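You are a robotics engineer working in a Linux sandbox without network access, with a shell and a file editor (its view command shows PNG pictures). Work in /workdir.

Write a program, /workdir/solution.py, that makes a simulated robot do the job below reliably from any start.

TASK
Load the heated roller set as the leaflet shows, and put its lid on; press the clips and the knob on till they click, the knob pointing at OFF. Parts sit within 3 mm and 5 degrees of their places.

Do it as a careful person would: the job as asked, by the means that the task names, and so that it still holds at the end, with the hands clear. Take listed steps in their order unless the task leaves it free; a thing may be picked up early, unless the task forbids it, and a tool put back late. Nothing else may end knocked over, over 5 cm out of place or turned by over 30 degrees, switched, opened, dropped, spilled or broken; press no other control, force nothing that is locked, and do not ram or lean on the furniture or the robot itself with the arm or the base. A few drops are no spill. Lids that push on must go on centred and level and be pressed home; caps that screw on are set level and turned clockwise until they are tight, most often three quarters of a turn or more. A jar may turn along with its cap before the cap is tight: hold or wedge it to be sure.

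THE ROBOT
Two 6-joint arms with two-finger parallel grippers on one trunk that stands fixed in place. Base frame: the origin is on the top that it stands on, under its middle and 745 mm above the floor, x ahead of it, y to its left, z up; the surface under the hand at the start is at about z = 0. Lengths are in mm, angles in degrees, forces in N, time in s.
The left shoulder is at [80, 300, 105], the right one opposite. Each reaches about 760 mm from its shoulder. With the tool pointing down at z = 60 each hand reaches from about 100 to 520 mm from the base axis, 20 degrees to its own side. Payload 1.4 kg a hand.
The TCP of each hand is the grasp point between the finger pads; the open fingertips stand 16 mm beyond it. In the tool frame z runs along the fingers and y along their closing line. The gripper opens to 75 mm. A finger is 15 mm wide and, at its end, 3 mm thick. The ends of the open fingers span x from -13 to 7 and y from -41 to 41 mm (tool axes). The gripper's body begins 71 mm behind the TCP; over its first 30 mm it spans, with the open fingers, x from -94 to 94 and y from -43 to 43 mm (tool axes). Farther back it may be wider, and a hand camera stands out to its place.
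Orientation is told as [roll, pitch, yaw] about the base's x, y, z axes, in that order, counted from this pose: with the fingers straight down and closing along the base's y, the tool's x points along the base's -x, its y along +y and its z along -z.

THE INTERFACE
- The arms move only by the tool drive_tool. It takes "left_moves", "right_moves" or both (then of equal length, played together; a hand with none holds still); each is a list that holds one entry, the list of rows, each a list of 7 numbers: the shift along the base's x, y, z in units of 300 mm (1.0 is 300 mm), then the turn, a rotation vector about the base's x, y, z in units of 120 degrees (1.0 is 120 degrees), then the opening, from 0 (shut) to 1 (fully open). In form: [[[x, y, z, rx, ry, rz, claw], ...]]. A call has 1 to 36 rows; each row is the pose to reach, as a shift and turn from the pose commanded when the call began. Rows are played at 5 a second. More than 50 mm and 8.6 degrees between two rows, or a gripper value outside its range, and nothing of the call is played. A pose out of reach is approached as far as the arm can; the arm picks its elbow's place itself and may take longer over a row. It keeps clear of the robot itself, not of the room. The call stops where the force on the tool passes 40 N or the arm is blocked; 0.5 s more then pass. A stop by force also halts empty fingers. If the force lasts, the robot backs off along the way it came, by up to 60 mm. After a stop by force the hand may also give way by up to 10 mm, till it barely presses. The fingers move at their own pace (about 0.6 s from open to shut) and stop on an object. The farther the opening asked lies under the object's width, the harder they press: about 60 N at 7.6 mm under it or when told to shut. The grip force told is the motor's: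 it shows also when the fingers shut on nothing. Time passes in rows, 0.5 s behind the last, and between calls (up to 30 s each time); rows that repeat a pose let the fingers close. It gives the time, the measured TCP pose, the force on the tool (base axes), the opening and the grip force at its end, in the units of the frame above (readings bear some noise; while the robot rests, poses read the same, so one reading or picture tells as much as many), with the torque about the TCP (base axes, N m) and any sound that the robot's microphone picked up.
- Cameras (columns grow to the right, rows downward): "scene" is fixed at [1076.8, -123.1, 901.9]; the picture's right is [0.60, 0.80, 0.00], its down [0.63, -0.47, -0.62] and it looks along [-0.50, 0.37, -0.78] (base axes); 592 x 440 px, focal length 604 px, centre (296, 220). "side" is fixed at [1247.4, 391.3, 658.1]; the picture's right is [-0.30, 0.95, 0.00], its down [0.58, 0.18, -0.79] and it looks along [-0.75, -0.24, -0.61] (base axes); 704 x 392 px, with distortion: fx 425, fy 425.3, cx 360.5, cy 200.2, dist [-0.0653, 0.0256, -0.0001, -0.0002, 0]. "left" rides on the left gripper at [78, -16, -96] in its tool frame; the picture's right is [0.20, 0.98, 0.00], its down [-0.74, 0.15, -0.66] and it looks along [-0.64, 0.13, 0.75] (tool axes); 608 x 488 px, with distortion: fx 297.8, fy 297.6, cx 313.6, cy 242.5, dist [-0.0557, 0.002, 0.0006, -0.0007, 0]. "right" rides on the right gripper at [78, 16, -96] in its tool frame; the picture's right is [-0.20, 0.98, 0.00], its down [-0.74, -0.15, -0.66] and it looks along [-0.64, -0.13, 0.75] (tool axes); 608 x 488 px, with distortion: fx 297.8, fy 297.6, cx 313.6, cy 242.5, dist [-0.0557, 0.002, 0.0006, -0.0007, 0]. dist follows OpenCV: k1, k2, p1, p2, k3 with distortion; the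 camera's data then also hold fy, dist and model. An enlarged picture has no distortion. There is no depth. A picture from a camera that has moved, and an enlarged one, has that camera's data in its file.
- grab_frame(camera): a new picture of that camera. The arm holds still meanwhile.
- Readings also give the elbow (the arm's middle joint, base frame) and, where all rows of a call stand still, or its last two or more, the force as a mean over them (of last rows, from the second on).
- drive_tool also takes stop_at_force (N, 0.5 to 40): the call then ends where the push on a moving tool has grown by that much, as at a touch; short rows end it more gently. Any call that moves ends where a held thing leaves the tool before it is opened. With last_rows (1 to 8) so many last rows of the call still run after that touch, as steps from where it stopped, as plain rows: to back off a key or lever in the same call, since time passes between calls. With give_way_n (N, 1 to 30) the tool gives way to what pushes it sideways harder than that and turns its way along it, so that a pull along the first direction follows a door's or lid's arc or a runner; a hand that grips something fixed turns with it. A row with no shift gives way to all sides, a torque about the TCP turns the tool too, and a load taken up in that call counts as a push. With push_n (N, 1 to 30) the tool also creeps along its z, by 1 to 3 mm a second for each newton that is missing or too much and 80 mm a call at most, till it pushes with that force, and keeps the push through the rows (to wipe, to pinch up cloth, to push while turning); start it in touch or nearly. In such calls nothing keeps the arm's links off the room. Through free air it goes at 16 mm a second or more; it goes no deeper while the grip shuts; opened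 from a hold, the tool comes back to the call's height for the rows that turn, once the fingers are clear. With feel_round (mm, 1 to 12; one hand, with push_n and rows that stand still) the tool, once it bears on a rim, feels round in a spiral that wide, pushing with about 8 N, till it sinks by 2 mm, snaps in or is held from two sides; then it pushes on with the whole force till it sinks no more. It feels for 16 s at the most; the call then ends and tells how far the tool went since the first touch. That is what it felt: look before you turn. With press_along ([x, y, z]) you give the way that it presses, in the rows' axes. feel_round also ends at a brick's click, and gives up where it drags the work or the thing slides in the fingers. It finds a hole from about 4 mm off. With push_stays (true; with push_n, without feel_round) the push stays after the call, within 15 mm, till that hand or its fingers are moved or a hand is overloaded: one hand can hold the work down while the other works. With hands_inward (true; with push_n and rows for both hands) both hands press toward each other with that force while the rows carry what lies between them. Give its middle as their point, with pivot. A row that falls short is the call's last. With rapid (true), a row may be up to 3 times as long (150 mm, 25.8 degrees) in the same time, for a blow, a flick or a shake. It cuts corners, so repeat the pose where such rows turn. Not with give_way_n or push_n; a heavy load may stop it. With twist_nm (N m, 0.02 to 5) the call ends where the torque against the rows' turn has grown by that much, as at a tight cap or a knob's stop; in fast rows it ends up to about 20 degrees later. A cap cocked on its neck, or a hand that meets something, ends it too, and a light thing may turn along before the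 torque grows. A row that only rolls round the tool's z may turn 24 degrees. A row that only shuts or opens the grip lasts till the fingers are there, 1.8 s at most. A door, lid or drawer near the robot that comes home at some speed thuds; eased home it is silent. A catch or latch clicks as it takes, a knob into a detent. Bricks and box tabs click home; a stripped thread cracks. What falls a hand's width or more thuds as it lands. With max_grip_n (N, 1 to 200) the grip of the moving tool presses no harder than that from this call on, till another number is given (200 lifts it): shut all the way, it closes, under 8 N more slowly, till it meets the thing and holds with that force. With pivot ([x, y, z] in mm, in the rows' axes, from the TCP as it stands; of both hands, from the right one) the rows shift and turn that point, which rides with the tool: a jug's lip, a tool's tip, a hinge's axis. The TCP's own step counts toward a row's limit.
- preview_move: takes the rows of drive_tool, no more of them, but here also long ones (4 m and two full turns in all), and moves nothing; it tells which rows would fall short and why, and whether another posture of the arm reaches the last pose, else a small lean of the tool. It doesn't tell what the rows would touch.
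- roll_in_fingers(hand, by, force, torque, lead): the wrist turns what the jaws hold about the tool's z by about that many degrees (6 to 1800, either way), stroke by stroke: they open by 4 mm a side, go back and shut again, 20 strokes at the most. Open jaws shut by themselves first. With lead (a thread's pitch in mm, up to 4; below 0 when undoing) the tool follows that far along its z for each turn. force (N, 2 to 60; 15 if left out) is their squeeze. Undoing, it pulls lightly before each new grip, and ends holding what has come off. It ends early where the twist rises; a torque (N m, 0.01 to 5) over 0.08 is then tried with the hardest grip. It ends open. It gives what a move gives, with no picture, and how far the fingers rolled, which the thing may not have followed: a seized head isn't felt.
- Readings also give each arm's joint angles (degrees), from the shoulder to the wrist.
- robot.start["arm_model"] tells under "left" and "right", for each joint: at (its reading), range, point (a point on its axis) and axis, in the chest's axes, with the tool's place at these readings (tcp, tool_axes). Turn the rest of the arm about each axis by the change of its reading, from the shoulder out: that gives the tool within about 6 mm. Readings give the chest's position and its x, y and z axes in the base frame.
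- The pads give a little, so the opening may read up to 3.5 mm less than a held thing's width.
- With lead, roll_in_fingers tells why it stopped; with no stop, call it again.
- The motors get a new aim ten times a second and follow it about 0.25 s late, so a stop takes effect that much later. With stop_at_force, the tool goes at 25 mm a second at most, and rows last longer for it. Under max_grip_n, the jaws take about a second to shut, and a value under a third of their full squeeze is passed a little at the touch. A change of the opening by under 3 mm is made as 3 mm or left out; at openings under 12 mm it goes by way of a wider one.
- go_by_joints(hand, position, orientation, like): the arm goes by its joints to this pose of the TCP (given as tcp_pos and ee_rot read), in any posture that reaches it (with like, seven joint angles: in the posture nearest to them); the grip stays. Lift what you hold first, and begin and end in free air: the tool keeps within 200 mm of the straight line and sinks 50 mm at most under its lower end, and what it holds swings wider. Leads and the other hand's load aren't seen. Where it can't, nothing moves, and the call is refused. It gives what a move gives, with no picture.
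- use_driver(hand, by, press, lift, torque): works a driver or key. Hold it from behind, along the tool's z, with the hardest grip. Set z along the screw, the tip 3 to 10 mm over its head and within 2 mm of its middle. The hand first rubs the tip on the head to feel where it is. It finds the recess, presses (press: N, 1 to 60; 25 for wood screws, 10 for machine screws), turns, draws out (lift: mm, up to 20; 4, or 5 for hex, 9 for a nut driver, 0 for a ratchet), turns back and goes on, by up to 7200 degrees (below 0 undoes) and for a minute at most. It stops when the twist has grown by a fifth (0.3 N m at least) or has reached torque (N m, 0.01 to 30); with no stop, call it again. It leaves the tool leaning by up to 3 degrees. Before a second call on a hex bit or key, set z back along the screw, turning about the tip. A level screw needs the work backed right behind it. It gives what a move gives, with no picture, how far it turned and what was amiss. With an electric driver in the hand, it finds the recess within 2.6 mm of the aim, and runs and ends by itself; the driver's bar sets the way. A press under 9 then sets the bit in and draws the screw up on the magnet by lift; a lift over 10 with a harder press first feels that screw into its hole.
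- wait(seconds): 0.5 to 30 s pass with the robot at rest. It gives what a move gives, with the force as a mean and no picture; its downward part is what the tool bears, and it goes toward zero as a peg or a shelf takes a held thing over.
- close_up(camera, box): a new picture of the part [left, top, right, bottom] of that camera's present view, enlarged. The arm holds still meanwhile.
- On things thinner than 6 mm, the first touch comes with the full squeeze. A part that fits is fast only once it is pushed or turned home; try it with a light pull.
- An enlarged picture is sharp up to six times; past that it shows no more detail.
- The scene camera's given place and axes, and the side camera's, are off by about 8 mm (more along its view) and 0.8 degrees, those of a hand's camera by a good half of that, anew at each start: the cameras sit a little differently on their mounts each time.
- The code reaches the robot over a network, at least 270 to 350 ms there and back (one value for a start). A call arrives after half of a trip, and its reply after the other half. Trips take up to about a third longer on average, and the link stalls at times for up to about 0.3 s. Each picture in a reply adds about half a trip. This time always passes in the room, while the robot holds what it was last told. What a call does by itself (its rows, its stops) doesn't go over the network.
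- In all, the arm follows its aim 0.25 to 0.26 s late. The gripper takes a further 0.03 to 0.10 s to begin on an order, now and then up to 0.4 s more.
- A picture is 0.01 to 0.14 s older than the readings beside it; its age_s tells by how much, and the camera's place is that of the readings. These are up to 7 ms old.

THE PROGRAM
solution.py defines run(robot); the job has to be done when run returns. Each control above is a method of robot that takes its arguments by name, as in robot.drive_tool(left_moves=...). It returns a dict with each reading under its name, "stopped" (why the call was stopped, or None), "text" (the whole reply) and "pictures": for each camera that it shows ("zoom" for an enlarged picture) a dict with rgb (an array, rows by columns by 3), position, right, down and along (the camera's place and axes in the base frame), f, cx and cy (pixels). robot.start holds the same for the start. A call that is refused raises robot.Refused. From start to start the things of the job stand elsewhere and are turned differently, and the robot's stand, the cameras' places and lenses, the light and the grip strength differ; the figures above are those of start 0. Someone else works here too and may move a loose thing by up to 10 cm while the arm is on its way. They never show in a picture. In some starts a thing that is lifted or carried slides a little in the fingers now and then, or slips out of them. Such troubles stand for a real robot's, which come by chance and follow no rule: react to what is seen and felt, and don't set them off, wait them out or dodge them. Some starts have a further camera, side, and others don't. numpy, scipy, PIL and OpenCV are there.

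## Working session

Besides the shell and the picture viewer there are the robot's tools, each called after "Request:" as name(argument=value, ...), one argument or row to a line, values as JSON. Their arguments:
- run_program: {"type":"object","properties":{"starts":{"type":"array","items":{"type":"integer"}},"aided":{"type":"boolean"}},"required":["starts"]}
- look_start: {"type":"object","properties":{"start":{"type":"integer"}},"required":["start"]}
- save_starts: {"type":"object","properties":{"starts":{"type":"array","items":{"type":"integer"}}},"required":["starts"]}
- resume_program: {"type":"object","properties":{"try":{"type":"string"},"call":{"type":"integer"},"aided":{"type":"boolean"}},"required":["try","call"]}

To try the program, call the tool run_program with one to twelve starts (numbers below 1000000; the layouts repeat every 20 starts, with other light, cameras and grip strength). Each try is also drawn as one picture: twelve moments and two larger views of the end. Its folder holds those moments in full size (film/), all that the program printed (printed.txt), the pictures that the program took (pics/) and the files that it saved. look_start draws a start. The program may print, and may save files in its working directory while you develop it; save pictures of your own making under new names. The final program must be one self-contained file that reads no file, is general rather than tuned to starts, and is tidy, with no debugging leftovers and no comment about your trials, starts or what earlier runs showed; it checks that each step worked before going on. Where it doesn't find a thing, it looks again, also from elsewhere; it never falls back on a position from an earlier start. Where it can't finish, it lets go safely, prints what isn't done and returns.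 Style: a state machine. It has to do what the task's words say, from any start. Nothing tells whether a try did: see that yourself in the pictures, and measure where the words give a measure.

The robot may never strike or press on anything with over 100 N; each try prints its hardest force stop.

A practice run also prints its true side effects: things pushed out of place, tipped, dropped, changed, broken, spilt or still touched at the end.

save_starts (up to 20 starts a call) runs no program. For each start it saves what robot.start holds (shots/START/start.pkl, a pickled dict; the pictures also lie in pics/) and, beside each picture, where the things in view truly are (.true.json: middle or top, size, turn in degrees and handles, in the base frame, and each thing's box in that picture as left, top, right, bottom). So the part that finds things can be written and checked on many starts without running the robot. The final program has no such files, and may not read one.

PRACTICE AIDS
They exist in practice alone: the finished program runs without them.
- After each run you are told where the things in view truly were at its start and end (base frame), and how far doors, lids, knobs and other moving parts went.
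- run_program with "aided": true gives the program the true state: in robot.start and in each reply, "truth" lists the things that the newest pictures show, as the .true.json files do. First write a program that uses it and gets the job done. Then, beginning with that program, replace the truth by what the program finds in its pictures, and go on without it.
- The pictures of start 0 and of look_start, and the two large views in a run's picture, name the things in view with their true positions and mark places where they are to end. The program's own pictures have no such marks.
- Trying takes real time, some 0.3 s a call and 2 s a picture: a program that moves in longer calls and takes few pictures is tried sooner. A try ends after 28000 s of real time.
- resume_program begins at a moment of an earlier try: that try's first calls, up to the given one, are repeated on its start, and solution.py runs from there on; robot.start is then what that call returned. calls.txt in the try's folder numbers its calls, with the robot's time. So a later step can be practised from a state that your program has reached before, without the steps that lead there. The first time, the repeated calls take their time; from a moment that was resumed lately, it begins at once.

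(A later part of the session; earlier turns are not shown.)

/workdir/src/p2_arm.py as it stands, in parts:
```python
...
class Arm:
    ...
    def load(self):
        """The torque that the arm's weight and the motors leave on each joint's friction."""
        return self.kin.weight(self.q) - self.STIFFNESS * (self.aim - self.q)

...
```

Request:
run_program(
  starts=[14,19],
  aided=true,
)

```text
start 14: the program ran to its end; ended at 176 s after 87 calls; force stops 0; side effects: hr large3 is still touched; picture: runs/016_start14/film.png
truly, at the start (base frame, mm): roller heater middle [550.0, 142.0, 53.0], turned 180.0 degrees; large roller middle [345.0, 282.0, 40.0], turned -180.0 degrees; large roller middle [279.0, 216.0, 40.0], turned 180.0 degrees; large roller middle [213.0, 150.0, 40.0], turned 180.0 degrees; roller lid middle [825.0, 182.0, 57.0], turned -90.0 degrees; large roller middle [345.0, 84.0, 40.0], turned 180.0 degrees; medium roller middle [279.0, 282.0, 40.0], turned -180.0 degrees; medium roller middle [213.0, 216.0, 40.0], turned 180.0 degrees; medium roller middle [345.0, 150.0, 40.0], turned 180.0 degrees; medium roller middle [279.0, 84.0, 40.0], turned 180.0 degrees; small roller middle [213.0, 282.0, 40.0], turned -180.0 degrees; small roller middle [345.0, 216.0, 40.0], turned 180.0 degrees; small roller middle [279.0, 150.0, 40.0], turned 180.0 degrees; small roller middle [213.0, 84.0, 40.0], turned 180.0 degrees; roller clip middle [670.0, 287.0, 27.0], turned -175.0 degrees; roller clip middle [610.0, 287.0, 27.0], turned 172.0 degrees
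truly, at the end (base frame, mm): roller heater middle [550.0, 142.0, 53.0], turned 180.0 degrees; large roller middle [614.0, 90.0, 82.0], turned -117.0 degrees; large roller middle [279.0, 216.0, 40.0], turned 180.0 degrees; large roller middle [666.0, 90.0, 82.0], turned 170.0 degrees; roller lid middle [825.0, 182.0, 57.0], turned -90.0 degrees; large roller middle [561.0, 90.0, 102.0], turned 130.0 degrees; medium roller middle [279.0, 282.0, 40.0], turned -180.0 degrees; medium roller middle [213.0, 216.0, 40.0], turned 180.0 degrees; medium roller middle [345.0, 150.0, 40.0], turned 180.0 degrees; medium roller middle [279.0, 84.0, 40.0], turned 180.0 degrees; small roller middle [213.0, 282.0, 40.0], turned -180.0 degrees; small roller middle [345.0, 216.0, 40.0], turned 180.0 degrees; small roller middle [279.0, 150.0, 40.0], turned 180.0 degrees; small roller middle [213.0, 84.0, 40.0], turned 180.0 degrees; roller clip middle [670.0, 287.0, 27.0], turned -175.0 degrees; roller clip middle [610.0, 287.0, 27.0], turned 172.0 degrees
hoose
[24 48s] approach
  look #26   0.0 0.0 0.0 at [227.4 150.8  99.4] lean 60 heading -12
    fit large roller [358.3  87.9   8.1] 0.62 0.69 moved [-1.8  1.7 -0.9]
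  look #28   0.0 0.0 0.0 at [225.6 153.8  62.8] lean 60 heading -11
[28 60s] grasp
[33 70s] carry
  look #35 due seen 95.0 0.98 1.7 at [610.  124.3 162.1] lean 59 heading -19
    fit large roller [608.7 124.5 111.6] 1.00 0.70 moved [-0.1 -0.3  1.5]
[35 75s] align
  look #37   11.0 0.0 0.0 at [682.1  99.6 144.8] lean 59 heading -20
    fit large roller [680.9  99.   94.3] 0.96 0.70 moved [0.2 0.1 0. ]
[42 88s] insert
inserted [-1.1  0.4  4.9] 4.0
[44 92s] release
[46 96s] verify
  look #48 due seen 119.0 0.97 1.5 at [615.  109.  159.8] lean 46 heading -20
    fit large roller [681.1  96.8  50.5] 1.00 0.67 moved [ 0.6  0.4 -0.7]
verify large roller 1.0 0.6666666666666666 [ 0.6  0.4 -0.7]
[48 99s] choose
[48 99s] approach
  look #50   14.0 0.0 0.0 at [357.9 283.1 104.2] lean 52 heading -82
    fit medium roller [223.9 215.    8.3] 0.59 0.88 moved [-0.4 -2.2 -0.7]
    fit medium roller [293.5  85.    9. ] 0.50 0.62 moved [0. 0. 0.]
  look #52   0.0 0.0 0.0 at [358.5 287.1  59.2] lean 52 heading -83
    fit knob [435.6 293.8   9.7] 0.65 1.00 moved [-3.6  3.9  0.7]
[52 107s] grasp
[57 117s] carry
  look #59 due seen 140.0 0.96 5.6 at [568.9 116.7 172.3] lean 52 heading -19
    fit large roller [566.2 115.  119.9] 1.00 0.60 moved [-2.4 -1.4 -0.3]
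[59 123s] align
  look #61 due seen 92.0 1.0 4.3 at [632.6  97.8 147.7] lean 49 heading -19
    fit large roller [628.3  97.4  95.5] 1.00 0.40 moved [ 0.3 -0.3 -0. ]
[66 136s] insert
inserted [ 0.   0.5 10.2] 4.0
[68 141s] release
[70 144s] verify
  look #72 due seen 172.0 0.98 0.5 at [571.5 103.7 172.7] lean 39 heading -20
    fit large roller [627.9  95.8  51. ] 1.00 0.34 moved [-0.4  0.1 -0.2]
verify large roller 1.0 0.34 [-0.4  0.1 -0.2]
[72 147s] choose
[72 147s] approach
  look #74 due seen 131.0 0.81 1.8 at [359.5  83.9 105. ] lean 41 heading 19
  look #76   0.0 0.0 0.0 at [361.4  83.2  61.4] lean 40 heading 27
[76 154s] grasp
[81 164s] carry
  look #83 due seen 188.0 0.98 0.1 at [540.2 109.  171.6] lean 40 heading -19
    fit large roller [540.3 109.  119.7] 0.81 0.62 moved [ 0.1 -0.   0.1]
[83 168s] align
  look #85 due seen 179.0 0.97 2.2 at [572.6  97.2 152.5] lean 40 heading -20
    fit large roller [576.6  95.4 100.3] 1.00 0.38 moved [ 4.1 -1.2 -0.3]
[85 171s] insert
inserted [ 4.9 -1.2 17.4] 4.0
large roller: it did not go on
[87 176s] recover

start 19: the program ran to its end; ended at 860 s after 445 calls; force stops 0; side effects: hr knob is still touched; picture: runs/016_start19/film.png
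truly, at the start (base frame, mm): roller heater middle [550.0, 142.0, 53.0], turned 180.0 degrees; large roller middle [345.0, 282.0, 40.0], turned -180.0 degrees; large roller middle [279.0, 216.0, 40.0], turned 180.0 degrees; large roller middle [213.0, 150.0, 40.0], turned 180.0 degrees; roller lid middle [825.0, 182.0, 57.0], turned -90.0 degrees; large roller middle [345.0, 84.0, 40.0], turned 180.0 degrees; medium roller middle [279.0, 282.0, 40.0], turned -180.0 degrees; medium roller middle [213.0, 216.0, 40.0], turned 180.0 degrees; medium roller middle [345.0, 150.0, 40.0], turned 180.0 degrees; medium roller middle [279.0, 84.0, 40.0], turned 180.0 degrees; small roller middle [213.0, 282.0, 40.0], turned -180.0 degrees; small roller middle [345.0, 216.0, 40.0], turned 180.0 degrees; small roller middle [279.0, 150.0, 40.0], turned 180.0 degrees; small roller middle [213.0, 84.0, 40.0], turned 180.0 degrees; roller clip middle [670.0, 287.0, 27.0], turned -175.0 degrees; roller clip middle [610.0, 287.0, 27.0], turned 172.0 degrees
truly, at the end (base frame, mm): roller heater middle [550.0, 142.0, 53.0], turned 180.0 degrees; large roller middle [562.0, 89.0, 82.0], turned -168.0 degrees; large roller middle [614.0, 90.0, 82.0], turned 152.0 degrees; large roller middle [666.0, 90.0, 82.0], turned 164.0 degrees; roller lid middle [825.0, 182.0, 57.0], turned -90.0 degrees; large roller middle [510.0, 90.0, 82.0], turned -177.0 degrees; medium roller middle [666.0, 142.0, 82.0], turned 151.0 degrees; medium roller middle [615.0, 142.0, 82.0], turned 157.0 degrees; medium roller middle [562.0, 142.0, 82.0], turned -170.0 degrees; medium roller middle [510.0, 142.0, 82.0], turned -152.0 degrees; small roller middle [510.0, 194.0, 82.0], turned 140.0 degrees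; small roller middle [562.0, 194.0, 82.0], turned -173.0 degrees; small roller middle [614.0, 194.0, 82.0], turned -159.0 degrees; small roller middle [666.0, 194.0, 82.0], turned -142.0 degrees; roller clip middle [432.0, 172.0, 69.0], turned 179.0 degrees; roller clip middle [432.0, 138.0, 69.0], turned 179.0 degrees
] [-1.9 -2.  -1.4] False
SOUND 385 heard: snap
pushed 12 [-4.7  3.1  8. ] [-1.8 -1.6 -0.1] False
pushed 18 [ 0.  -0.5 15.5] [-2.  -1.7  0.2] False
pushed 24 [-1.1  1.7 20.1] [-2.2 -1.2  0.6] False
pushed 30 [-0.1  1.  25.3] [-0.7 -0.8  1.7] False
pushed 36 [ 2.6 -2.  31.1] [-0.2 -0.9  5.5] False
[391 754s] verify
  look #393 due seen 78.0 0.79 3.1 at [416.1 126.4 132.7] lean 31 heading -1
    fit clip [426.3 133.6  50. ] 0.79 0.64 moved [-0.8  0.  -1.2]
verify clip 0.7857142857142857 0.6363636363636364 [-0.8  0.  -1.2]
[393 757s] choose
[393 757s] approach
  look #395  seen 26.0 1.0 0.5 at [665.4 284.7  84. ] lean 45 heading -3
  look #397   0.0 0.0 0.0 at [665.6 280.9  43.6] lean 45 heading 5
[397 766s] grasp
[400 772s] carry
  look #402  seen 51.0 0.76 1.7 at [376.1 169.9 130.9] lean 44 heading -1
    fit clip [379.7 168.9  96.4] 1.00 0.61 moved [-0.7 -0.6 -1.5]
[402 777s] align
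  look #404  seen 41.0 0.71 4.7 at [423.3 169.  115.1] lean 46 heading 0
    fit clip [427.4 168.2  80.8] 0.89 0.61 moved [-0.3 -0.   0.1]
[406 784s] insert
inserted [1.7 0.4 9.9] 6.0
[408 788s] release
[410 791s] press
  look #412  seen 61.0 0.98 2.1 at [424.  167.4 119.1] lean 11 heading 1
    fit clip [427.  167.7  49.7] 0.79 0.55 moved [-0.   0.2 -1.5]
loose (np.float64(0.7916666666666666), np.float64(0.5454545454545454)) [-0.   0.2 -1.5]
pushed 6 [ 1.9 -1.2  5.3] [-2.5 -0.5 -1.1] False
pushed 12 [-0.4 -0.4  9.4] [-2.6 -0.4 -0.9] False
SOUND 421 heard: snap
pushed 18 [-0.5  0.5 15.2] [-2.1 -1.   0.3] False
pushed 24 [-3.6  1.1 19.7] [-2.  -1.2  0.4] False
pushed 30 [-2.3  0.8 23.5] [ 0.2 -1.   4. ] False
pushed 36 [ 0.5 -0.3 31.4] [ 0.1 -1.1  5.5] False
[426 823s] verify
  look #428 due seen 72.0 0.92 2.0 at [414.7 160.9 132.6] lean 31 heading 1
    fit clip [426.9 167.8  49.4] 0.86 0.64 moved [-0.1  0.1 -1.8]
verify clip 0.8571428571428571 0.6363636363636364 [-0.1  0.1 -1.8]
[428 826s] choose
[428 826s] approach
  look #430  seen 59.0 0.71 2.2 at [422.5 285.5  64.7] lean 12 heading -110
  look #432   15.0 0.0 0.0 at [423.1 283.3  27.6] lean 12 heading -111
[432 835s] grasp
[436 843s] carry
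  look #438 due seen 77.0 0.92 4.4 at [425.4 216.1 105.7] lean 12 heading -72
    fit knob [425.7 213.   83.6] 1.00 0.57 moved [-0.1 -1.3 -1.1]
[438 847s] align
  look #440 due seen 74.0 0.89 7.9 at [427.7 214.5  94.9] lean 13 heading -70
    fit knob [428.6 210.6  72.6] 0.90 0.57 moved [ 0.1 -0.4 -0.2]
[443 856s] insert
inserted [0.7 0.5 9. ] 4.0
knob: it did not go on
[445 860s] recover
```

```bash
cd /workdir && grep -v "^  look #.* 0.0 0.0 0.0" runs/016_start19/printed.txt | grep -v "^\[.*\(choose\|approach\|grasp\|release\|insert\|verify\)" | cut -c1-130 | sed -n 1,215p
```

```text
[0 0s] find_heater
[2 1s] calibrate
  look #4 due seen 315.0 0.96 5.1 at [489.4 171.  172.1] lean 28 heading -39
  look #6 due seen 321.0 0.95 6.0 at [503.8 177.2 162. ] lean 23 heading -56
  look #8 due seen 290.0 0.94 1.2 at [488.  187.3 150.6] lean 45 heading -30
  look #10 due seen 249.0 0.92 3.7 at [500.6 143.6 123.3] lean 55 heading -10
  look #12 due seen 314.0 0.99 2.6 at [485.5 110.4 169.7] lean 25 heading 11
  look #14 due seen 302.0 0.97 1.5 at [478.2 105.7 156.6] lean 23 heading 26
  look #16 due seen 299.0 0.95 8.3 at [443.8 130.9 162.5] lean 13 heading -11
[16 27s] search
  look #18 due seen 243.0 0.96 1.6 at [461.3 296.5 141.9] lean 10 heading -71
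  look #20 due seen 211.0 0.95 1.2 at [575.1 308.  116.7] lean 29 heading -43
  look #22  seen 25.0 1.0 0.9 at [306.8 237.4 145.7] lean 0 heading 118
  look #24 due seen 120.0 0.98 1.3 at [227.1 241.4 145.6] lean 0 heading -77
    fit large roller [204.9 145.5   7.3] 0.69 0.76 moved [-2.5 -1.4 -1.7]
[31 64s] carry
  look #33 due seen 98.0 0.98 0.3 at [594.6 110.8 164.2] lean 55 heading -21
    fit large roller [591.9 109.9 111.8] 1.00 0.71 moved [-1.7 -1.1 -0.5]
[33 69s] align
  look #35   10.0 0.0 0.0 at [661.7  86.3 148.1] lean 54 heading -20
    fit large roller [658.4  86.1  95.8] 1.00 0.71 moved [ 0.1 -0.1  0.1]
inserted [-1.3 -0.4  6.6] 4.0
  look #46 due seen 88.0 0.99 2.7 at [629.4  90.5 139.4] lean 46 heading -19
    fit large roller [661.   86.1  51.1] 1.00 0.67 moved [ 0.4  0.7 -0.1]
verify large roller 1.0 0.6666666666666666 [ 0.4  0.7 -0.1]
  look #48   10.0 0.0 0.0 at [275.2 211.9 100.5] lean 49 heading 9
    fit small roller [345.6 212.7   6. ] 0.64 0.60 moved [-2.4 -1.5 -3. ]
    fit small roller [274.6 144.7   8.7] 0.69 1.00 moved [ 3.1 -2.  -0.3]
[54 110s] carry
  look #56 due seen 135.0 0.96 0.4 at [557.8 104.6 167.5] lean 47 heading -20
    fit large roller [555.8 105.2 118.1] 1.00 0.62 moved [-1.4  0.5  2.6]
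[56 114s] align
  look #58 due seen 102.0 0.98 0.2 at [610.5  86.1 146. ] lean 46 heading -21
    fit large roller [607.8  85.9  96.6] 1.00 0.43 moved [ 0.6 -0.3 -0. ]
inserted [-0.7  0.2  3.2] 4.0
  look #69 due seen 141.0 0.99 2.1 at [586.8  89.  139.3] lean 38 heading -21
    fit large roller [606.7  86.6  51.2] 1.00 0.34 moved [-1.9  0.6  0. ]
verify large roller 1.0 0.34 [-1.9  0.5  0. ]
  look #71 due seen 130.0 0.88 0.9 at [341.4 278.2 101.3] lean 37 heading -29
    fit knob [420.7 283.3   8.3] 0.65 0.63 moved [ 1.6  0.4 -0.7]
[76 153s] carry
  look #78 due seen 194.0 0.95 0.3 at [522.8  96.6 168.8] lean 35 heading -20
    fit large roller [520.7  96.4 116.1] 1.00 0.57 moved [-1.5 -0.5 -0.7]
[78 157s] align
  look #80 due seen 182.0 0.98 1.0 at [559.1  88.  151.8] lean 35 heading -21
    fit large roller [557.4  86.7  99. ] 1.00 0.40 moved [ 0.4 -0.5 -0.1]
inserted [0.4 0.4 2.1] 4.0
  look #89 due seen 205.0 0.99 5.0 at [541.6  85.3 140.1] lean 29 heading -20
    fit large roller [554.8  86.   51.3] 1.00 0.38 moved [-2.1 -0.3  0.1]
verify large roller 1.0 0.38 [-2.1 -0.3  0.1]
  look #91 due seen 120.0 0.72 1.2 at [340.5  81.3  99.5] lean 29 heading -30
  look #93   15.0 0.0 0.0 at [341.1  79.5  61.2] lean 29 heading -26
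[97 192s] carry
  look #99 due seen 230.0 0.96 0.5 at [483.4  96.4 169.5] lean 27 heading -20
    fit large roller [480.4  97.8 117.5] 0.97 0.70 moved [-2.3  1.4 -0. ]
[99 196s] align
  look #101 due seen 247.0 0.97 3.6 at [507.9  86.3 150. ] lean 29 heading -22
    fit large roller [505.9  86.   97.9] 1.00 0.45 moved [ 0.2 -0.3 -0. ]
inserted [0.1 0.3 1.8] 4.0
  look #110 due seen 226.0 0.96 0.1 at [490.1  84.1 145.1] lean 31 heading -23
    fit large roller [503.1  86.7  51.4] 0.89 0.38 moved [-1.6  0.6  0.2]
verify large roller 0.8947368421052632 0.38 [-1.6  0.6  0.2]
[118 232s] carry
  look #120 due seen 74.0 0.96 0.7 at [603.2 158.8 162.3] lean 51 heading -21
    fit medium roller [601.2 159.5 111.9] 0.93 0.68 moved [-0.8  0.7  1.6]
[120 236s] align
  look #122  seen 39.0 0.97 0.3 at [660.5 137.2 145. ] lean 51 heading -21
    fit medium roller [658.5 137.3  94.7] 1.00 0.68 moved [0.1 0.1 0.1]
inserted [-0.9 -0.2  1.1] 4.0
  look #133 due seen 117.0 0.99 4.3 at [602.2 147.5 141.4] lean 35 heading -22
    fit medium roller [660.2 136.9  51.1] 1.00 0.74 moved [-0.8 -0.3 -0.1]
verify medium roller 1.0 0.74 [-0.8 -0.4 -0.1]
    fit medium roller [212.4 213.    7.2] 0.64 0.93 moved [ 4.2  0.6 -1.8]
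[141 277s] carry
  look #143 due seen 107.0 0.96 1.6 at [562.  146.6 166.4] lean 43 heading -10
    fit medium roller [557.  147.8 116.9] 0.93 0.69 moved [-4.3  1.1  2.5]
[143 282s] align
  look #145 due seen 102.0 0.98 0.4 at [611.6 136.8 148. ] lean 45 heading -11
    fit medium roller [607.1 137.3  98.8] 0.82 0.52 moved [-0.9  0.2  0.4]
inserted [ 1.2 -0.9 12.8] 4.0
  look #155 due seen 119.0 1.0 4.1 at [585.8 135.9 138. ] lean 37 heading -12
    fit medium roller [607.4 138.   51.4] 0.91 0.46 moved [-1.5  0.1  0.2]
verify medium roller 0.9130434782608695 0.46 [-1.5  0.1  0.2]
  look #157  seen 62.0 0.66 6.4 at [343.2 147.1  99.1] lean 36 heading -23
    fit small roller [340.9 211.3   9. ] 0.62 1.00 moved [-5.3 -2.4  0. ]
  look #159   6.0 0.0 0.0 at [341.3 146.4  61. ] lean 36 heading -33
[162 318s] carry
  look #164 due seen 139.0 0.94 0.6 at [523.3 152.2 168.1] lean 35 heading -20
    fit medium roller [521.5 153.1 116.3] 1.00 0.69 moved [-1.1  0.3  0.2]
[164 322s] align
  look #166 due seen 127.0 0.98 0.5 at [558.  138.6 149. ] lean 36 heading -21
    fit medium roller [557.6 137.6  97. ] 1.00 0.38 moved [ 0.7 -0.6 -0.2]
inserted [ 0.  -0.4  3. ] 4.0
  look #177 due seen 140.0 0.99 0.5 at [541.9 137.6 140.5] lean 30 heading -22
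    fit medium roller [553.9 138.6  51.8] 0.85 0.52 moved [-2.8  0.8  0.6]
verify medium roller 0.8461538461538461 0.52 [-2.8  0.8  0.6]
  look #179 due seen 131.0 0.73 1.3 at [274.7  80.5 100.4] lean 25 heading -46
[183 357s] carry
  look #185 due seen 149.0 0.94 1.4 at [489.6 147.2 169.7] lean 23 heading -19
    fit medium roller [487.4 147.9 118. ] 1.00 0.62 moved [-1.7  0.4  0.3]
[185 361s] align
  look #187 due seen 153.0 0.98 13.2 at [506.  138.5 150.2] lean 23 heading -22
    fit medium roller [503.4 138.1  98.3] 0.89 0.54 moved [ 0.1 -0.3 -0.2]
inserted [-0.2 -0.5  4.5] 4.0
  look #198 due seen 144.0 0.96 0.3 at [490.1 139.3 149.4] lean 31 heading -22
    fit medium roller [503.7 138.8  52. ] 0.88 0.64 moved [-0.9  0.8  0.8]
verify medium roller 0.875 0.64 [-0.9  0.8  0.8]
[207 402s] carry
  look #209  seen 48.0 1.0 2.7 at [602.2 212.9 167.3] lean 51 heading -20
    fit small roller [600.6 213.5 116.2] 0.96 0.65 moved [-0.8  0.7  0.9]
[209 407s] align
  look #211   11.0 0.0 0.0 at [662.9 186.7 150.5] lean 51 heading -21
    fit small roller [661.  186.5  99.5] 1.00 0.65 moved [0.  0.1 0.1]
inserted [-0.4 -0.3  3.4] 4.0
  look #222  seen 64.0 0.97 3.7 at [607.9 199.2 166. ] lean 39 heading -21
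    fit small roller [659.9 189.8  51.5] 1.00 0.78 moved [-0.8 -0.2  0.3]
verify small roller 1.0 0.78 [-0.8 -0.2  0.3]
  look #224   8.0 0.0 0.0 at [275.3 146.4 102.4] lean 45 heading -33
    fit small roller [340.  213.1   9.2] 0.69 1.00 moved [-0.4  0.9  0.2]
[229 445s] carry
  look #231  seen 51.0 0.94 3.2 at [562.3 200.1 168.3] lean 44 heading -10
    fit small roller [562.3 200.2 115.1] 1.00 0.40 moved [ 0.2 -0.  -1.2]
[231 449s] align
  look #233  seen 44.0 1.0 8.5 at [609.5 190.7 154.9] lean 44 heading -10
    fit small roller [609.4 189.2 101.7] 1.00 0.36 moved [-0.1 -0.9  0. ]
inserted [ 2.2 -0.7  5.1] 4.0
  look #241 due seen 78.0 0.97 1.5 at [562.7 188.2 159.5] lean 29 heading -10
    fit small roller [607.  190.3  51.4] 1.00 0.46 moved [-2.  -0.1  0.2]
verify small roller 1.0 0.46 [-2.  -0.1  0.2]
  look #243 due seen 107.0 0.7 2.2 at [347.6 214.   99.9] lean 33 heading -13
  look #245   4.0 0.0 0.0 at [343.8 212.4  63.8] lean 33 heading -20
    fit knob [419.8 282.9   8.8] 0.64 0.72 moved [-1.7 -1.  -0.2]
[249 483s] carry
  look #251 due seen 75.0 0.93 2.6 at [529.7 197.2 167.8] lean 31 heading -10
    fit small roller [527.6 198.  115.2] 0.82 0.52 moved [-1.3  0.7 -0.6]
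[251 487s] align
  look #253  seen 65.0 0.95 0.4 at [558.8 190.  151. ] lean 33 heading -12
    fit small roller [556.9 189.5  99.6] 1.00 0.36 moved [-1.8 -0.1  1.2]
inserted [-0.6 -0.3  6.2] 4.0
  look #260  seen 68.0 0.93 1.0 at [542.4 186.4 140.6] lean 30 heading -12
    fit small roller [554.7 190.1  51.9] 0.90 0.58 moved [-2.4 -0.3  0.7]
verify small roller 0.896551724137931 0.58 [-2.4 -0.3  0.7]
  look #262 due seen 72.0 0.74 1.7 at [208.2 279.6 101. ] lean 21 heading 27
  look #264   17.0 0.0 0.0 at [210.1 278.3  62.9] lean 20 heading 32
[267 517s] carry
  look #269 due seen 84.0 0.95 1.7 at [494.1 192.1 170. ] lean 20 heading -11
    fit small roller [492.2 191.6 120.7] 1.00 0.42 moved [-1.7 -0.5  2.7]
[269 521s] align
  look #271 due seen 81.0 0.96 3.8 at [509.5 191.4 148.8] lean 20 heading -12
    fit small roller [506.6 190.3 100.7] 1.00 0.42 moved [-1.  -0.   1.2]
inserted [-2.5 -0.4  6.8] 4.0
  look #282 due seen 74.0 0.91 1.5 at [491.7 187.8 147.6] lean 31 heading -13
    fit small roller [501.6 190.1  52. ] 0.77 0.62 moved [-3.9 -0.1  0.8]
verify small roller 0.7741935483870968 0.62 [-3.9 -0.1  0.8]
  look #284  seen 69.0 0.9 3.8 at [542.3 286.2  83.7] lean 17 heading 3
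  look #286  seen 42.0 0.86 0.7 at [541.3 281.3  39. ] lean 17 heading 4
[289 558s] carry
  look #291  seen 46.0 0.8 1.4 at [413.2  65.  131.1] lean 16 heading -0
    fit clip [417.5  64.7  97.8] 1.00 0.48 moved [ 0.2 -0.3 -0.3]
[291 564s] align
  look #293  seen 44.0 0.66 1.3 at [421.9  67.2 114.4] lean 16 heading -0
    fit clip [426.2  66.8  81.1] 1.00 0.48 moved [-0.1 -0.   0. ]
inserted [ 0.3  0.8 10.7] 6.0
[302 584s] press
  look #304  seen 44.0 0.73 0.8 at [425.   66.1 118. ] lean 11 heading -0
    fit clip [427.   65.5  50.8] 0.74 0.52 moved [-0.3 -0.5 -0.4]
loose (np.float64(0.7391304347826086), np.float64(0.5227272727272727)) [-0.3 -0.5 -0.4]
pushed 6 [ 4.5 -2.1  6.3] [-2.3 -0.2 -0.3] False
pushed 12 [0.1 0.8 9.5] [-0.1 -0.2 -0.3] False
pushed 18 [ 2.4 -1.5 16.7] [-1.5 -1.3  0.7] False
pushed 24 [-5.   2.9 18.5] [-1.7 -0.4  1.3] False
SOUND 314 heard: snap
pushed 30 [-3.8  0.9 22.6] [ 1.3 -1.1  2.4] False
pushed 36 [ 2.1 -0.8 29.9] [ 2.3 -1.3  6.4] False
  look #319 due seen 73.0 0.7 3.0 at [413.7  60.8 132.8] lean 31 heading 0
    fit clip [427.1  66.   49.2] 0.79 0.64 moved [-0.2  0.1 -2. ]
verify clip 0.7857142857142857 0.6363636363636364 [-0.2  0.1 -2. ]
  look #321 due seen 73.0 0.89 3.2 at [481.9 286.3  81.3] lean 16 heading -5
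  look #323  seen 59.0 0.83 8.1 at [483.2 282.5  41.4] lean 17 heading -3
[328 632s] carry
  look #330  seen 51.0 0.67 4.5 at [415.3  98.8 131.1] lean 16 heading -1
    fit clip [417.2  98.2  96.9] 1.00 0.52 moved [-2.1 -0.5 -1.2]
[330 636s] align
  look #332  seen 50.0 0.76 2.3 at [425.3 103.2 114.5] lean 17 heading 1
    fit clip [427.8 102.8  80.5] 1.00 0.50 moved [ 0.2 -0.   0.1]
inserted [ 1.7 -0.9  8. ] 6.0
[341 656s] press
  look #343  seen 40.0 0.85 0.4 at [426.  100.9 118.3] lean 11 heading -0
    fit clip [427.4  99.8  49.9] 0.80 0.57 moved [-0.2  0.  -1.3]
loose (np.float64(0.8), np.float64(0.5681818181818182)) [-0.2  0.  -1.3]
pushed 6 [ 0.4 -0.8  5.9] [-1.9  0.2 -1.1] False
pushed 12 [-2.9  2.1  7.8] [-1.7 -0.9 -0.5] False
pushed 18 [ 2.  -0.9 16.8] [-2.3 -1.   0.4] False
pushed 24 [ 0.   0.7 21.3] [-2.2 -1.3  0.9] False
pushed 30 [-2.4  1.7 24.5] [-0.8 -0.6  3.8] False
pushed 36 [-3.5  3.3 27.4] [-0.2 -0.5  5.9] False
  look #355 due seen 74.0 0.69 1.4 at [414.4  94.6 132. ] lean 30 heading -1
    fit clip [427.4 100.   49.7] 0.86 0.64 moved [-0.2  0.3 -1.5]
verify clip 0.8571428571428571 0.6363636363636364 [-0.2  0.3 -1.5]
  look #357  seen 61.0 0.89 2.8 at [601.7 286.5  79.7] lean 28 heading -7
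  look #359  seen 38.0 0.76 1.8 at [601.1 282.3  40.2] lean 28 heading -7
[364 700s] carry
  look #366  seen 40.0 0.75 0.9 at [403.4 130.9 132. ] lean 29 heading -1
    fit clip [409.8 130.2  97.4] 1.00 0.55 moved [ 1.8 -0.5 -1.7]
[366 706s] align
  look #368  seen 42.0 0.79 1.8 at [424.  134.1 114.8] lean 28 heading 0
    fit clip [429.5 133.8  80.1] 1.00 0.55 moved [-0.1  0.   0.1]
inserted [ 2.9 -0.8  8.6] 6.0
[377 727s] press
  look #379  seen 41.0 0.98 1.1 at [424.7 134.5 117.4] lean 11 heading -0
    fit clip [427.1 133.4  49.6] 0.71 0.55 moved [-0.1  0.1 -1.6]
loose (np.float64(0.7083333333333334), np.float64(0.5454545454545454)) [-0.1  0.1 -1.6]
pushed 6 [ 1.8 -0.9  5.3] [-1.9 -2.  -1.4] False
SOUND 385 heard: snap
pushed 12 [-4.7  3.1  8. ] [-1.8 -1.6 -0.1] False
```

View /workdir/runs/016_start19/film.png

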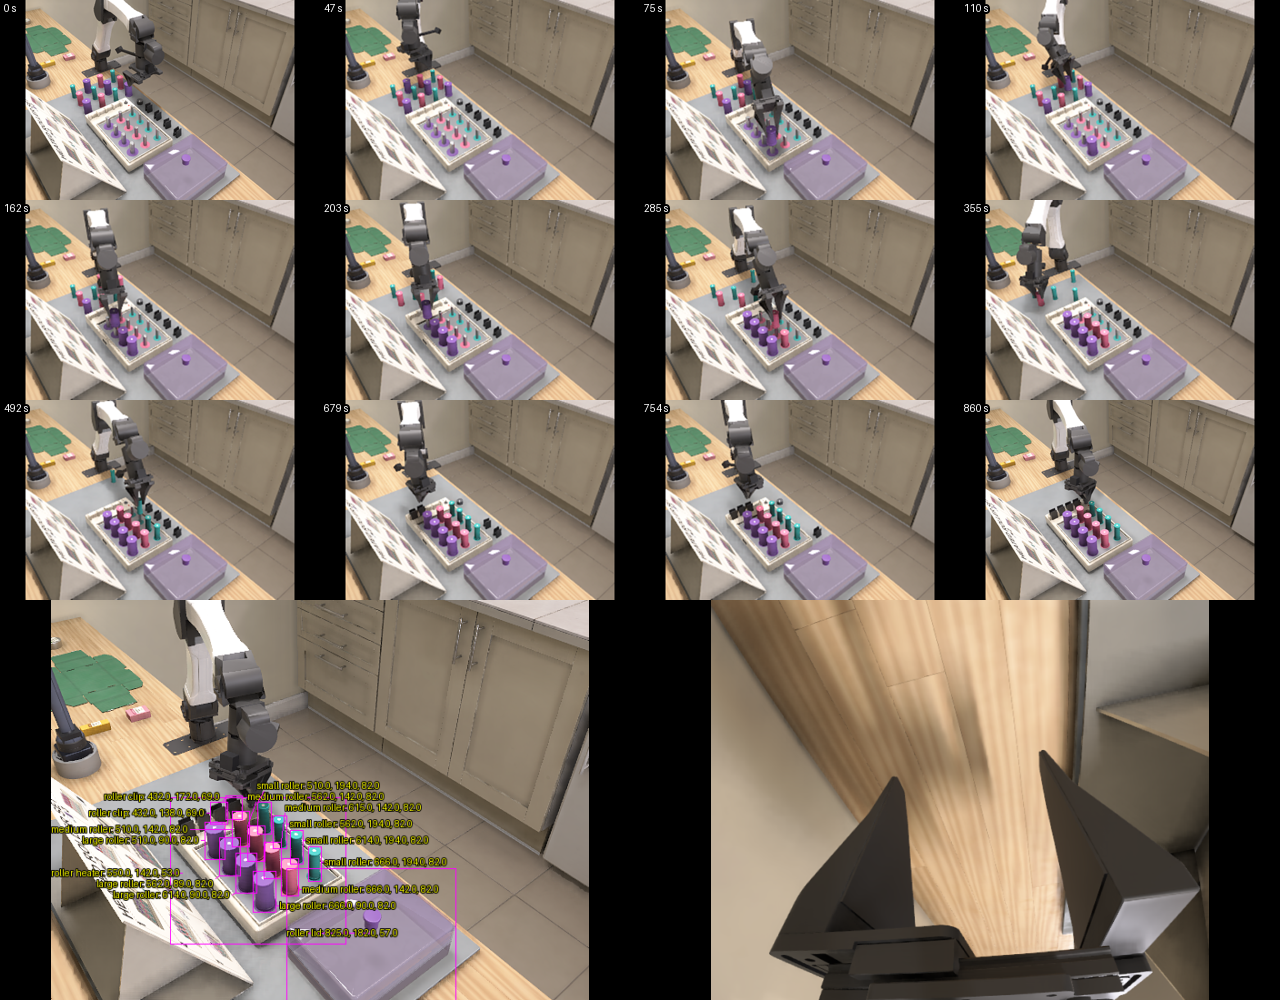

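```bash
cd /workdir && grep -n SOUND runs/016_start19/printed.txt; python3 - <<'E'
import pickle, numpy as np
np.set_printoptions(precision=1, suppress=True, linewidth=200)
L=pickle.load(open('runs/016_start19/log.pkl','rb'))
print(L[314]['text']); print(L[314].keys())
for a,b in ((296,320),(335,356),(372,392),(406,427),(438,446)):
  for i in range(a,b):
    d=L[i]
    print(i,d['call'],d.get('time'),d.get('left_tcp_pos'),d.get('left_contact_force'),d.get('left_gripper_width'),d.get('heard'), len(d['args'].get('left_moves',[[]])[0]))
  print()
for i,d in enumerate(L):
    if 'truth' in d and i>436 and d['call']=='close_up':
        for t in d['truth'] if isinstance(d['truth'],list) else d['truth']['things']:
            print(i,t)
E
```

```text
261:SOUND 314 heard: snap
315:SOUND 385 heard: snap
345:SOUND 421 heard: snap
time: 605.6
left_tcp_pos: [429.0, 66.8, 97.5]
left_ee_rot: [0.1, -11.3, -3.3]
left_contact_force: [-3.8, 0.9, 22.6]
left_moment: [-0.1, -0.23, 0.0]
left_gripper_width: 7.0
left_finger_force: 0.4
left_joint angles: [31.7, 38.0, 0.0, 59.1, 72.9, 95.5, 27.9]
left_elbow: [214.9, 204.1, 313.0]
right_tcp_pos: [399.2, -292.3, 121.9]
right_ee_rot: [1.0, 0.5, -0.3]
right_contact_force: [-0.2, 0.1, 0.5]
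right_moment: [0.0, -0.01, -0.02]
right_gripper_width: 74.9
right_finger_force: 0.1
right_joint angles: [0.7, 25.5, 0.0, 74.0, 80.9, 89.0, 1.0]
right_elbow: [193.9, -298.0, 343.0]
left joints allow a turn about the tool's z of: [150.0, -90.0]
chest position: [-0.0, -0.1, 105.1]
chest axes: [[1.0, 0.0, 0.0004], [0.0, 1.0, 0.0001], [-0.0004, -0.0001, 1.0]]
heard: snap
dict_keys(['stopped', 'text', 'time', 'left_tcp_pos', 'left_ee_rot', 'left_contact_force', 'left_moment', 'left_gripper_width', 'left_finger_force', 'left_joint angles', 'left_elbow', 'right_tcp_pos', 'right_ee_rot', 'right_contact_force', 'right_moment', 'right_gripper_width', 'right_finger_force', 'right_joint angles', 'right_elbow', "left joints allow a turn about the tool's z of", 'chest position', 'chest axes', 'heard', 'truth', 'call', 'args'])
296 drive_tool 572.5 [430.5, 67.0, 113.5] [-0.7, 0.6, -1.2] 23.4 None 5
297 drive_tool 574.4 [430.5, 66.9, 113.5] [-1.3, 0.9, -1.8] 23.4 None 5
298 drive_tool 576.2 [430.6, 67.1, 113.8] [3.8, -1.6, 1.3] 23.4 None 5
299 drive_tool 578.0 [430.6, 67.0, 105.5] [-2.9, 1.2, -2.6] 23.4 None 5
300 drive_tool 580.3 [429.6, 67.3, 99.5] [3.5, -2.2, 1.5] 23.4 None 7
301 drive_tool 581.5 [429.5, 67.3, 99.4] [3.8, -2.1, 1.9] 27.5 None 1
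302 drive_tool 583.6 [430.2, 67.5, 124.0] [0.5, 0.1, -0.2] 27.5 None 6
303 drive_tool 586.0 [431.2, 66.8, 122.3] [6.6, -3.9, 2.9] 7.0 None 7
304 close_up None None None None None 0
305 drive_tool 588.4 [431.5, 67.1, 118.4] [3.7, -2.6, 2.9] 7.0 None 5
306 drive_tool 590.2 [431.4, 67.2, 118.3] [-4.7, 3.7, -3.6] 7.0 None 5
307 drive_tool 592.0 [431.7, 67.4, 118.4] [-5.8, 3.6, -3.6] 7.0 None 5
308 drive_tool 593.9 [431.1, 66.5, 118.4] [-5.1, 2.7, -4.4] 7.0 None 5
309 drive_tool 596.4 [430.3, 66.9, 107.6] [2.4, -1.8, 1.1] 7.0 None 8
310 drive_tool 598.2 [432.5, 66.4, 104.1] [4.5, -2.1, 6.3] 7.0 None 5
311 drive_tool 600.0 [430.4, 66.8, 103.0] [0.1, 0.8, 9.5] 7.0 None 5
312 drive_tool 601.9 [431.9, 66.1, 101.6] [2.4, -1.5, 16.7] 7.0 None 5
313 drive_tool 603.7 [431.5, 67.0, 100.3] [-5.0, 2.9, 18.5] 7.0 None 5
314 drive_tool 605.6 [429.0, 66.8, 97.5] [-3.8, 0.9, 22.6] 7.0 snap 5
315 drive_tool 607.4 [428.5, 66.8, 92.9] [2.1, -0.8, 29.9] 7.0 None 5
316 drive_tool 609.6 [430.4, 65.3, 103.5] [-0.4, 0.6, 3.7] 7.0 None 7
317 drive_tool 612.1 [432.4, 67.9, 128.8] [-1.3, 0.7, -2.0] 7.0 None 8
318 drive_tool 615.0 [419.7, 61.4, 139.3] [1.5, -1.6, 0.3] 7.0 None 10
319 close_up None None None None None 0

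335 drive_tool 644.9 [432.3, 102.5, 113.7] [-0.1, 1.1, -1.5] 23.4 None 5
336 drive_tool 646.8 [432.1, 102.0, 113.8] [-1.2, 0.3, -1.6] 23.4 None 5
337 drive_tool 648.6 [431.7, 101.7, 113.9] [-2.7, 1.2, -2.5] 23.4 None 5
338 drive_tool 650.5 [433.5, 101.2, 106.3] [0.9, 0.5, 0.3] 23.4 None 5
339 drive_tool 652.7 [433.5, 100.4, 96.8] [0.8, 0.3, 0.6] 23.4 None 7
340 drive_tool 653.9 [433.5, 100.4, 96.8] [0.5, 0.5, -0.5] 28.2 None 1
341 drive_tool 656.2 [434.0, 100.8, 122.8] [-0.6, 0.0, -2.0] 28.2 None 7
342 drive_tool 658.4 [432.1, 101.7, 121.8] [3.5, -2.3, 1.5] 6.7 None 7
343 close_up None None None None None 0
344 drive_tool 660.8 [431.8, 100.8, 116.4] [1.1, 0.3, 0.0] 6.7 None 5
345 drive_tool 663.3 [431.5, 100.9, 104.9] [-2.0, 1.7, -1.9] 6.7 None 8
346 drive_tool 665.1 [432.3, 101.0, 103.9] [0.4, -0.8, 5.9] 6.7 None 5
347 drive_tool 667.0 [432.1, 100.6, 102.6] [-2.9, 2.1, 7.8] 6.7 None 5
348 drive_tool 668.8 [432.7, 100.4, 101.3] [2.0, -0.9, 16.8] 6.7 None 5
349 drive_tool 670.7 [432.4, 100.4, 100.1] [0.0, 0.7, 21.3] 6.7 None 5
350 drive_tool 672.6 [431.2, 101.2, 96.0] [-2.4, 1.7, 24.5] 6.7 None 5
351 drive_tool 674.5 [430.7, 101.4, 93.2] [-3.5, 3.3, 27.4] 6.7 None 5
352 drive_tool 676.7 [433.3, 100.6, 103.8] [-0.6, 0.3, 4.3] 6.7 None 7
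353 drive_tool 679.2 [431.3, 101.9, 128.1] [-3.3, 2.1, -2.5] 6.7 None 8
354 drive_tool 682.1 [420.7, 95.5, 137.5] [-2.5, 2.0, -1.9] 6.7 None 10
355 close_up None None None None None 0

372 drive_tool 717.1 [429.7, 135.5, 113.6] [1.8, -0.3, -0.8] 23.0 None 5
373 drive_tool 719.0 [429.9, 135.8, 113.8] [1.7, -1.5, 0.5] 23.0 None 5
374 drive_tool 720.8 [430.0, 135.1, 105.0] [0.1, -0.8, -0.3] 23.0 None 5
375 drive_tool 723.1 [430.9, 134.5, 98.6] [2.1, -0.7, 1.1] 23.0 None 7
376 drive_tool 724.3 [430.7, 134.4, 98.6] [1.2, -0.1, -0.3] 27.2 None 1
377 drive_tool 726.6 [430.6, 135.0, 124.9] [0.1, -0.2, 0.3] 27.2 None 7
378 drive_tool 729.4 [431.0, 135.7, 120.7] [1.5, -1.3, 0.5] 6.4 None 10
379 close_up None None None None None 0
380 drive_tool 731.8 [431.2, 135.0, 113.0] [1.9, -1.1, 0.0] 6.4 None 5
381 drive_tool 733.7 [431.1, 135.4, 118.1] [-1.7, 1.0, -1.6] 6.4 None 5
382 drive_tool 735.5 [431.2, 135.0, 115.1] [-0.8, -0.3, -0.6] 6.4 None 5
383 drive_tool 738.0 [433.0, 133.4, 105.1] [1.0, 0.2, 0.7] 6.4 None 8
384 drive_tool 739.8 [432.5, 133.1, 103.9] [1.8, -0.9, 5.3] 6.4 None 5
385 drive_tool 741.7 [432.3, 133.5, 102.0] [-4.7, 3.1, 8.0] 6.4 snap 5
386 drive_tool 743.5 [432.4, 133.5, 101.2] [0.0, -0.5, 15.5] 6.4 None 5
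387 drive_tool 745.3 [432.2, 134.0, 100.2] [-1.1, 1.7, 20.1] 6.4 None 5
388 drive_tool 747.2 [430.7, 134.5, 97.7] [-0.1, 1.0, 25.3] 6.4 None 5
389 drive_tool 749.0 [430.6, 134.6, 93.4] [2.6, -2.0, 31.1] 6.4 None 5
390 drive_tool 751.3 [433.1, 134.2, 103.2] [-1.1, 1.0, 1.3] 6.4 None 7
391 drive_tool 753.7 [431.3, 135.4, 128.5] [1.7, -1.9, 1.1] 6.4 None 8

406 drive_tool 784.0 [429.8, 169.9, 115.3] [0.0, 0.8, -1.2] 23.0 None 5
407 drive_tool 785.8 [431.2, 168.9, 108.4] [-0.6, -0.2, -1.6] 23.0 None 5
408 drive_tool 788.1 [430.7, 169.4, 100.7] [0.7, -0.2, -0.1] 23.0 None 7
409 drive_tool 789.3 [430.7, 169.3, 100.7] [0.3, -0.2, 0.5] 27.2 None 1
410 drive_tool 791.4 [431.0, 169.5, 125.3] [-0.7, 0.4, -0.9] 27.2 None 6
411 drive_tool 794.7 [431.0, 169.3, 121.9] [2.2, -0.7, 0.4] 6.4 None 12
412 close_up None None None None None 0
413 drive_tool 797.0 [431.3, 169.7, 117.4] [-0.6, -1.4, -0.8] 6.4 None 5
414 drive_tool 798.9 [431.4, 169.7, 117.4] [0.6, 0.1, 0.0] 6.4 None 5
415 drive_tool 800.7 [431.5, 169.9, 117.3] [0.1, -0.9, -1.1] 6.4 None 5
416 drive_tool 802.6 [431.3, 169.6, 114.8] [-2.0, 0.4, -2.2] 6.4 None 5
417 drive_tool 804.4 [431.5, 169.5, 117.0] [0.2, -0.3, -0.2] 6.4 None 5
418 drive_tool 806.9 [432.8, 168.8, 104.5] [2.1, -1.0, 1.0] 6.4 None 8
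419 drive_tool 808.7 [432.9, 168.7, 103.2] [1.9, -1.2, 5.3] 6.4 None 5
420 drive_tool 810.6 [432.7, 168.9, 102.5] [-0.4, -0.4, 9.4] 6.4 None 5
421 drive_tool 812.4 [432.3, 168.6, 100.7] [-0.5, 0.5, 15.2] 6.4 snap 5
422 drive_tool 814.3 [431.9, 168.5, 99.9] [-3.6, 1.1, 19.7] 6.4 None 5
423 drive_tool 816.1 [430.2, 168.9, 95.0] [-2.3, 0.8, 23.5] 6.4 None 5
424 drive_tool 818.0 [430.3, 168.9, 93.1] [0.5, -0.3, 31.4] 6.4 None 5
425 drive_tool 820.2 [432.5, 168.4, 102.7] [-3.6, 1.5, 1.2] 6.4 None 7
426 drive_tool 822.7 [431.5, 170.6, 124.9] [1.3, -0.1, -0.3] 6.4 None 8

438 close_up None None None None None 0
439 drive_tool 849.4 [435.7, 215.0, 97.6] [-2.5, 0.7, -2.2] 25.6 None 7
440 close_up None None None None None 0
441 drive_tool 851.9 [435.3, 214.7, 89.1] [-1.3, 0.3, -0.8] 25.6 None 5
442 drive_tool 853.7 [435.6, 214.7, 92.9] [-3.4, 0.4, -1.5] 25.6 None 5
443 drive_tool 855.6 [435.8, 215.4, 92.3] [0.0, -0.2, -0.7] 25.6 None 5
444 drive_tool 857.4 [435.9, 215.7, 84.8] [-2.7, 1.3, -1.2] 25.6 None 5
445 drive_tool 859.5 [436.0, 215.3, 85.0] [0.7, -0.4, 1.0] 25.6 None 6

438 {'name': 'roller heater', 'centre': [550.0, 142.0, 53.0], 'size': [310.0, 190.0, 87.0], 'yaw': 180.0, 'tilt': 0, 'foot_top_z': [9.0, 96.0]}
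438 {'name': 'large roller', 'centre': [562.0, 89.0, 82.0], 'size': [33.0, 33.0, 62.0], 'yaw': -168.0, 'tilt': 0, 'foot_top_z': [51.0, 113.0]}
438 {'name': 'large roller', 'centre': [614.0, 90.0, 82.0], 'size': [33.0, 33.0, 62.0], 'yaw': 152.0, 'tilt': 0, 'foot_top_z': [51.0, 113.0]}
438 {'name': 'large roller', 'centre': [666.0, 90.0, 82.0], 'size': [33.0, 33.0, 62.0], 'yaw': 164.0, 'tilt': 0, 'foot_top_z': [51.0, 113.0]}
438 {'name': 'roller lid', 'centre': [825.0, 182.0, 57.0], 'size': [214.0, 162.0, 96.0], 'yaw': -90.0, 'tilt': 0, 'foot_top_z': [9.0, 105.0]}
438 {'name': 'large roller', 'centre': [510.0, 90.0, 82.0], 'size': [33.0, 33.0, 62.0], 'yaw': -177.0, 'tilt': 0, 'foot_top_z': [51.0, 113.0]}
438 {'name': 'medium roller', 'centre': [666.0, 142.0, 82.0], 'size': [27.0, 27.0, 62.0], 'yaw': 151.0, 'tilt': 0, 'foot_top_z': [51.0, 113.0]}
438 {'name': 'medium roller', 'centre': [615.0, 142.0, 82.0], 'size': [27.0, 27.0, 62.0], 'yaw': 157.0, 'tilt': 0, 'foot_top_z': [51.0, 113.0]}
438 {'name': 'medium roller', 'centre': [562.0, 142.0, 82.0], 'size': [27.0, 27.0, 62.0], 'yaw': -170.0, 'tilt': 0, 'foot_top_z': [51.0, 113.0]}
438 {'name': 'medium roller', 'centre': [510.0, 142.0, 82.0], 'size': [27.0, 27.0, 62.0], 'yaw': -152.0, 'tilt': 0, 'foot_top_z': [51.0, 113.0]}
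438 {'name': 'small roller', 'centre': [510.0, 194.0, 82.0], 'size': [21.0, 21.0, 62.0], 'yaw': 140.0, 'tilt': 0, 'foot_top_z': [51.0, 113.0]}
438 {'name': 'small roller', 'centre': [562.0, 194.0, 82.0], 'size': [21.0, 21.0, 62.0], 'yaw': -173.0, 'tilt': 0, 'foot_top_z': [51.0, 113.0]}
438 {'name': 'small roller', 'centre': [614.0, 194.0, 82.0], 'size': [21.0, 21.0, 62.0], 'yaw': -159.0, 'tilt': 0, 'foot_top_z': [51.0, 113.0]}
438 {'name': 'small roller', 'centre': [666.0, 194.0, 82.0], 'size': [21.0, 21.0, 62.0], 'yaw': -142.0, 'tilt': 0, 'foot_top_z': [51.0, 113.0]}
438 {'name': 'roller clip', 'centre': [432.0, 172.0, 69.0], 'size': [21.0, 24.0, 36.0], 'yaw': 179.0, 'tilt': 0, 'foot_top_z': [51.0, 87.0]}
438 {'name': 'roller clip', 'centre': [432.0, 138.0, 69.0], 'size': [21.0, 24.0, 36.0], 'yaw': 179.0, 'tilt': 0, 'foot_top_z': [51.0, 87.0]}
440 {'name': 'roller heater', 'centre': [550.0, 142.0, 53.0], 'size': [310.0, 190.0, 87.0], 'yaw': 180.0, 'tilt': 0, 'foot_top_z': [9.0, 96.0]}
440 {'name': 'large roller', 'centre': [562.0, 89.0, 82.0], 'size': [33.0, 33.0, 62.0], 'yaw': -168.0, 'tilt': 0, 'foot_top_z': [51.0, 113.0]}
440 {'name': 'large roller', 'centre': [614.0, 90.0, 82.0], 'size': [33.0, 33.0, 62.0], 'yaw': 152.0, 'tilt': 0, 'foot_top_z': [51.0, 113.0]}
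440 {'name': 'large roller', 'centre': [666.0, 90.0, 82.0], 'size': [33.0, 33.0, 62.0], 'yaw': 164.0, 'tilt': 0, 'foot_top_z': [51.0, 113.0]}
440 {'name': 'roller lid', 'centre': [825.0, 182.0, 57.0], 'size': [214.0, 162.0, 96.0], 'yaw': -90.0, 'tilt': 0, 'foot_top_z': [9.0, 105.0]}
440 {'name': 'large roller', 'centre': [510.0, 90.0, 82.0], 'size': [33.0, 33.0, 62.0], 'yaw': -177.0, 'tilt': 0, 'foot_top_z': [51.0, 113.0]}
440 {'name': 'medium roller', 'centre': [666.0, 142.0, 82.0], 'size': [27.0, 27.0, 62.0], 'yaw': 151.0, 'tilt': 0, 'foot_top_z': [51.0, 113.0]}
440 {'name': 'medium roller', 'centre': [615.0, 142.0, 82.0], 'size': [27.0, 27.0, 62.0], 'yaw': 157.0, 'tilt': 0, 'foot_top_z': [51.0, 113.0]}
440 {'name': 'medium roller', 'centre': [562.0, 142.0, 82.0], 'size': [27.0, 27.0, 62.0], 'yaw': -170.0, 'tilt': 0, 'foot_top_z': [51.0, 113.0]}
440 {'name': 'medium roller', 'centre': [510.0, 142.0, 82.0], 'size': [27.0, 27.0, 62.0], 'yaw': -152.0, 'tilt': 0, 'foot_top_z': [51.0, 113.0]}
440 {'name': 'small roller', 'centre': [510.0, 194.0, 82.0], 'size': [21.0, 21.0, 62.0], 'yaw': 140.0, 'tilt': 0, 'foot_top_z': [51.0, 113.0]}
440 {'name': 'small roller', 'centre': [562.0, 194.0, 82.0], 'size': [21.0, 21.0, 62.0], 'yaw': -173.0, 'tilt': 0, 'foot_top_z': [51.0, 113.0]}
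440 {'name': 'small roller', 'centre': [614.0, 194.0, 82.0], 'size': [21.0, 21.0, 62.0], 'yaw': -159.0, 'tilt': 0, 'foot_top_z': [51.0, 113.0]}
440 {'name': 'small roller', 'centre': [666.0, 194.0, 82.0], 'size': [21.0, 21.0, 62.0], 'yaw': -142.0, 'tilt': 0, 'foot_top_z': [51.0, 113.0]}
440 {'name': 'roller clip', 'centre': [432.0, 172.0, 69.0], 'size': [21.0, 24.0, 36.0], 'yaw': 179.0, 'tilt': 0, 'foot_top_z': [51.0, 87.0]}
440 {'name': 'roller clip', 'centre': [432.0, 138.0, 69.0], 'size': [21.0, 24.0, 36.0], 'yaw': 179.0, 'tilt': 0, 'foot_top_z': [51.0, 87.0]}
```

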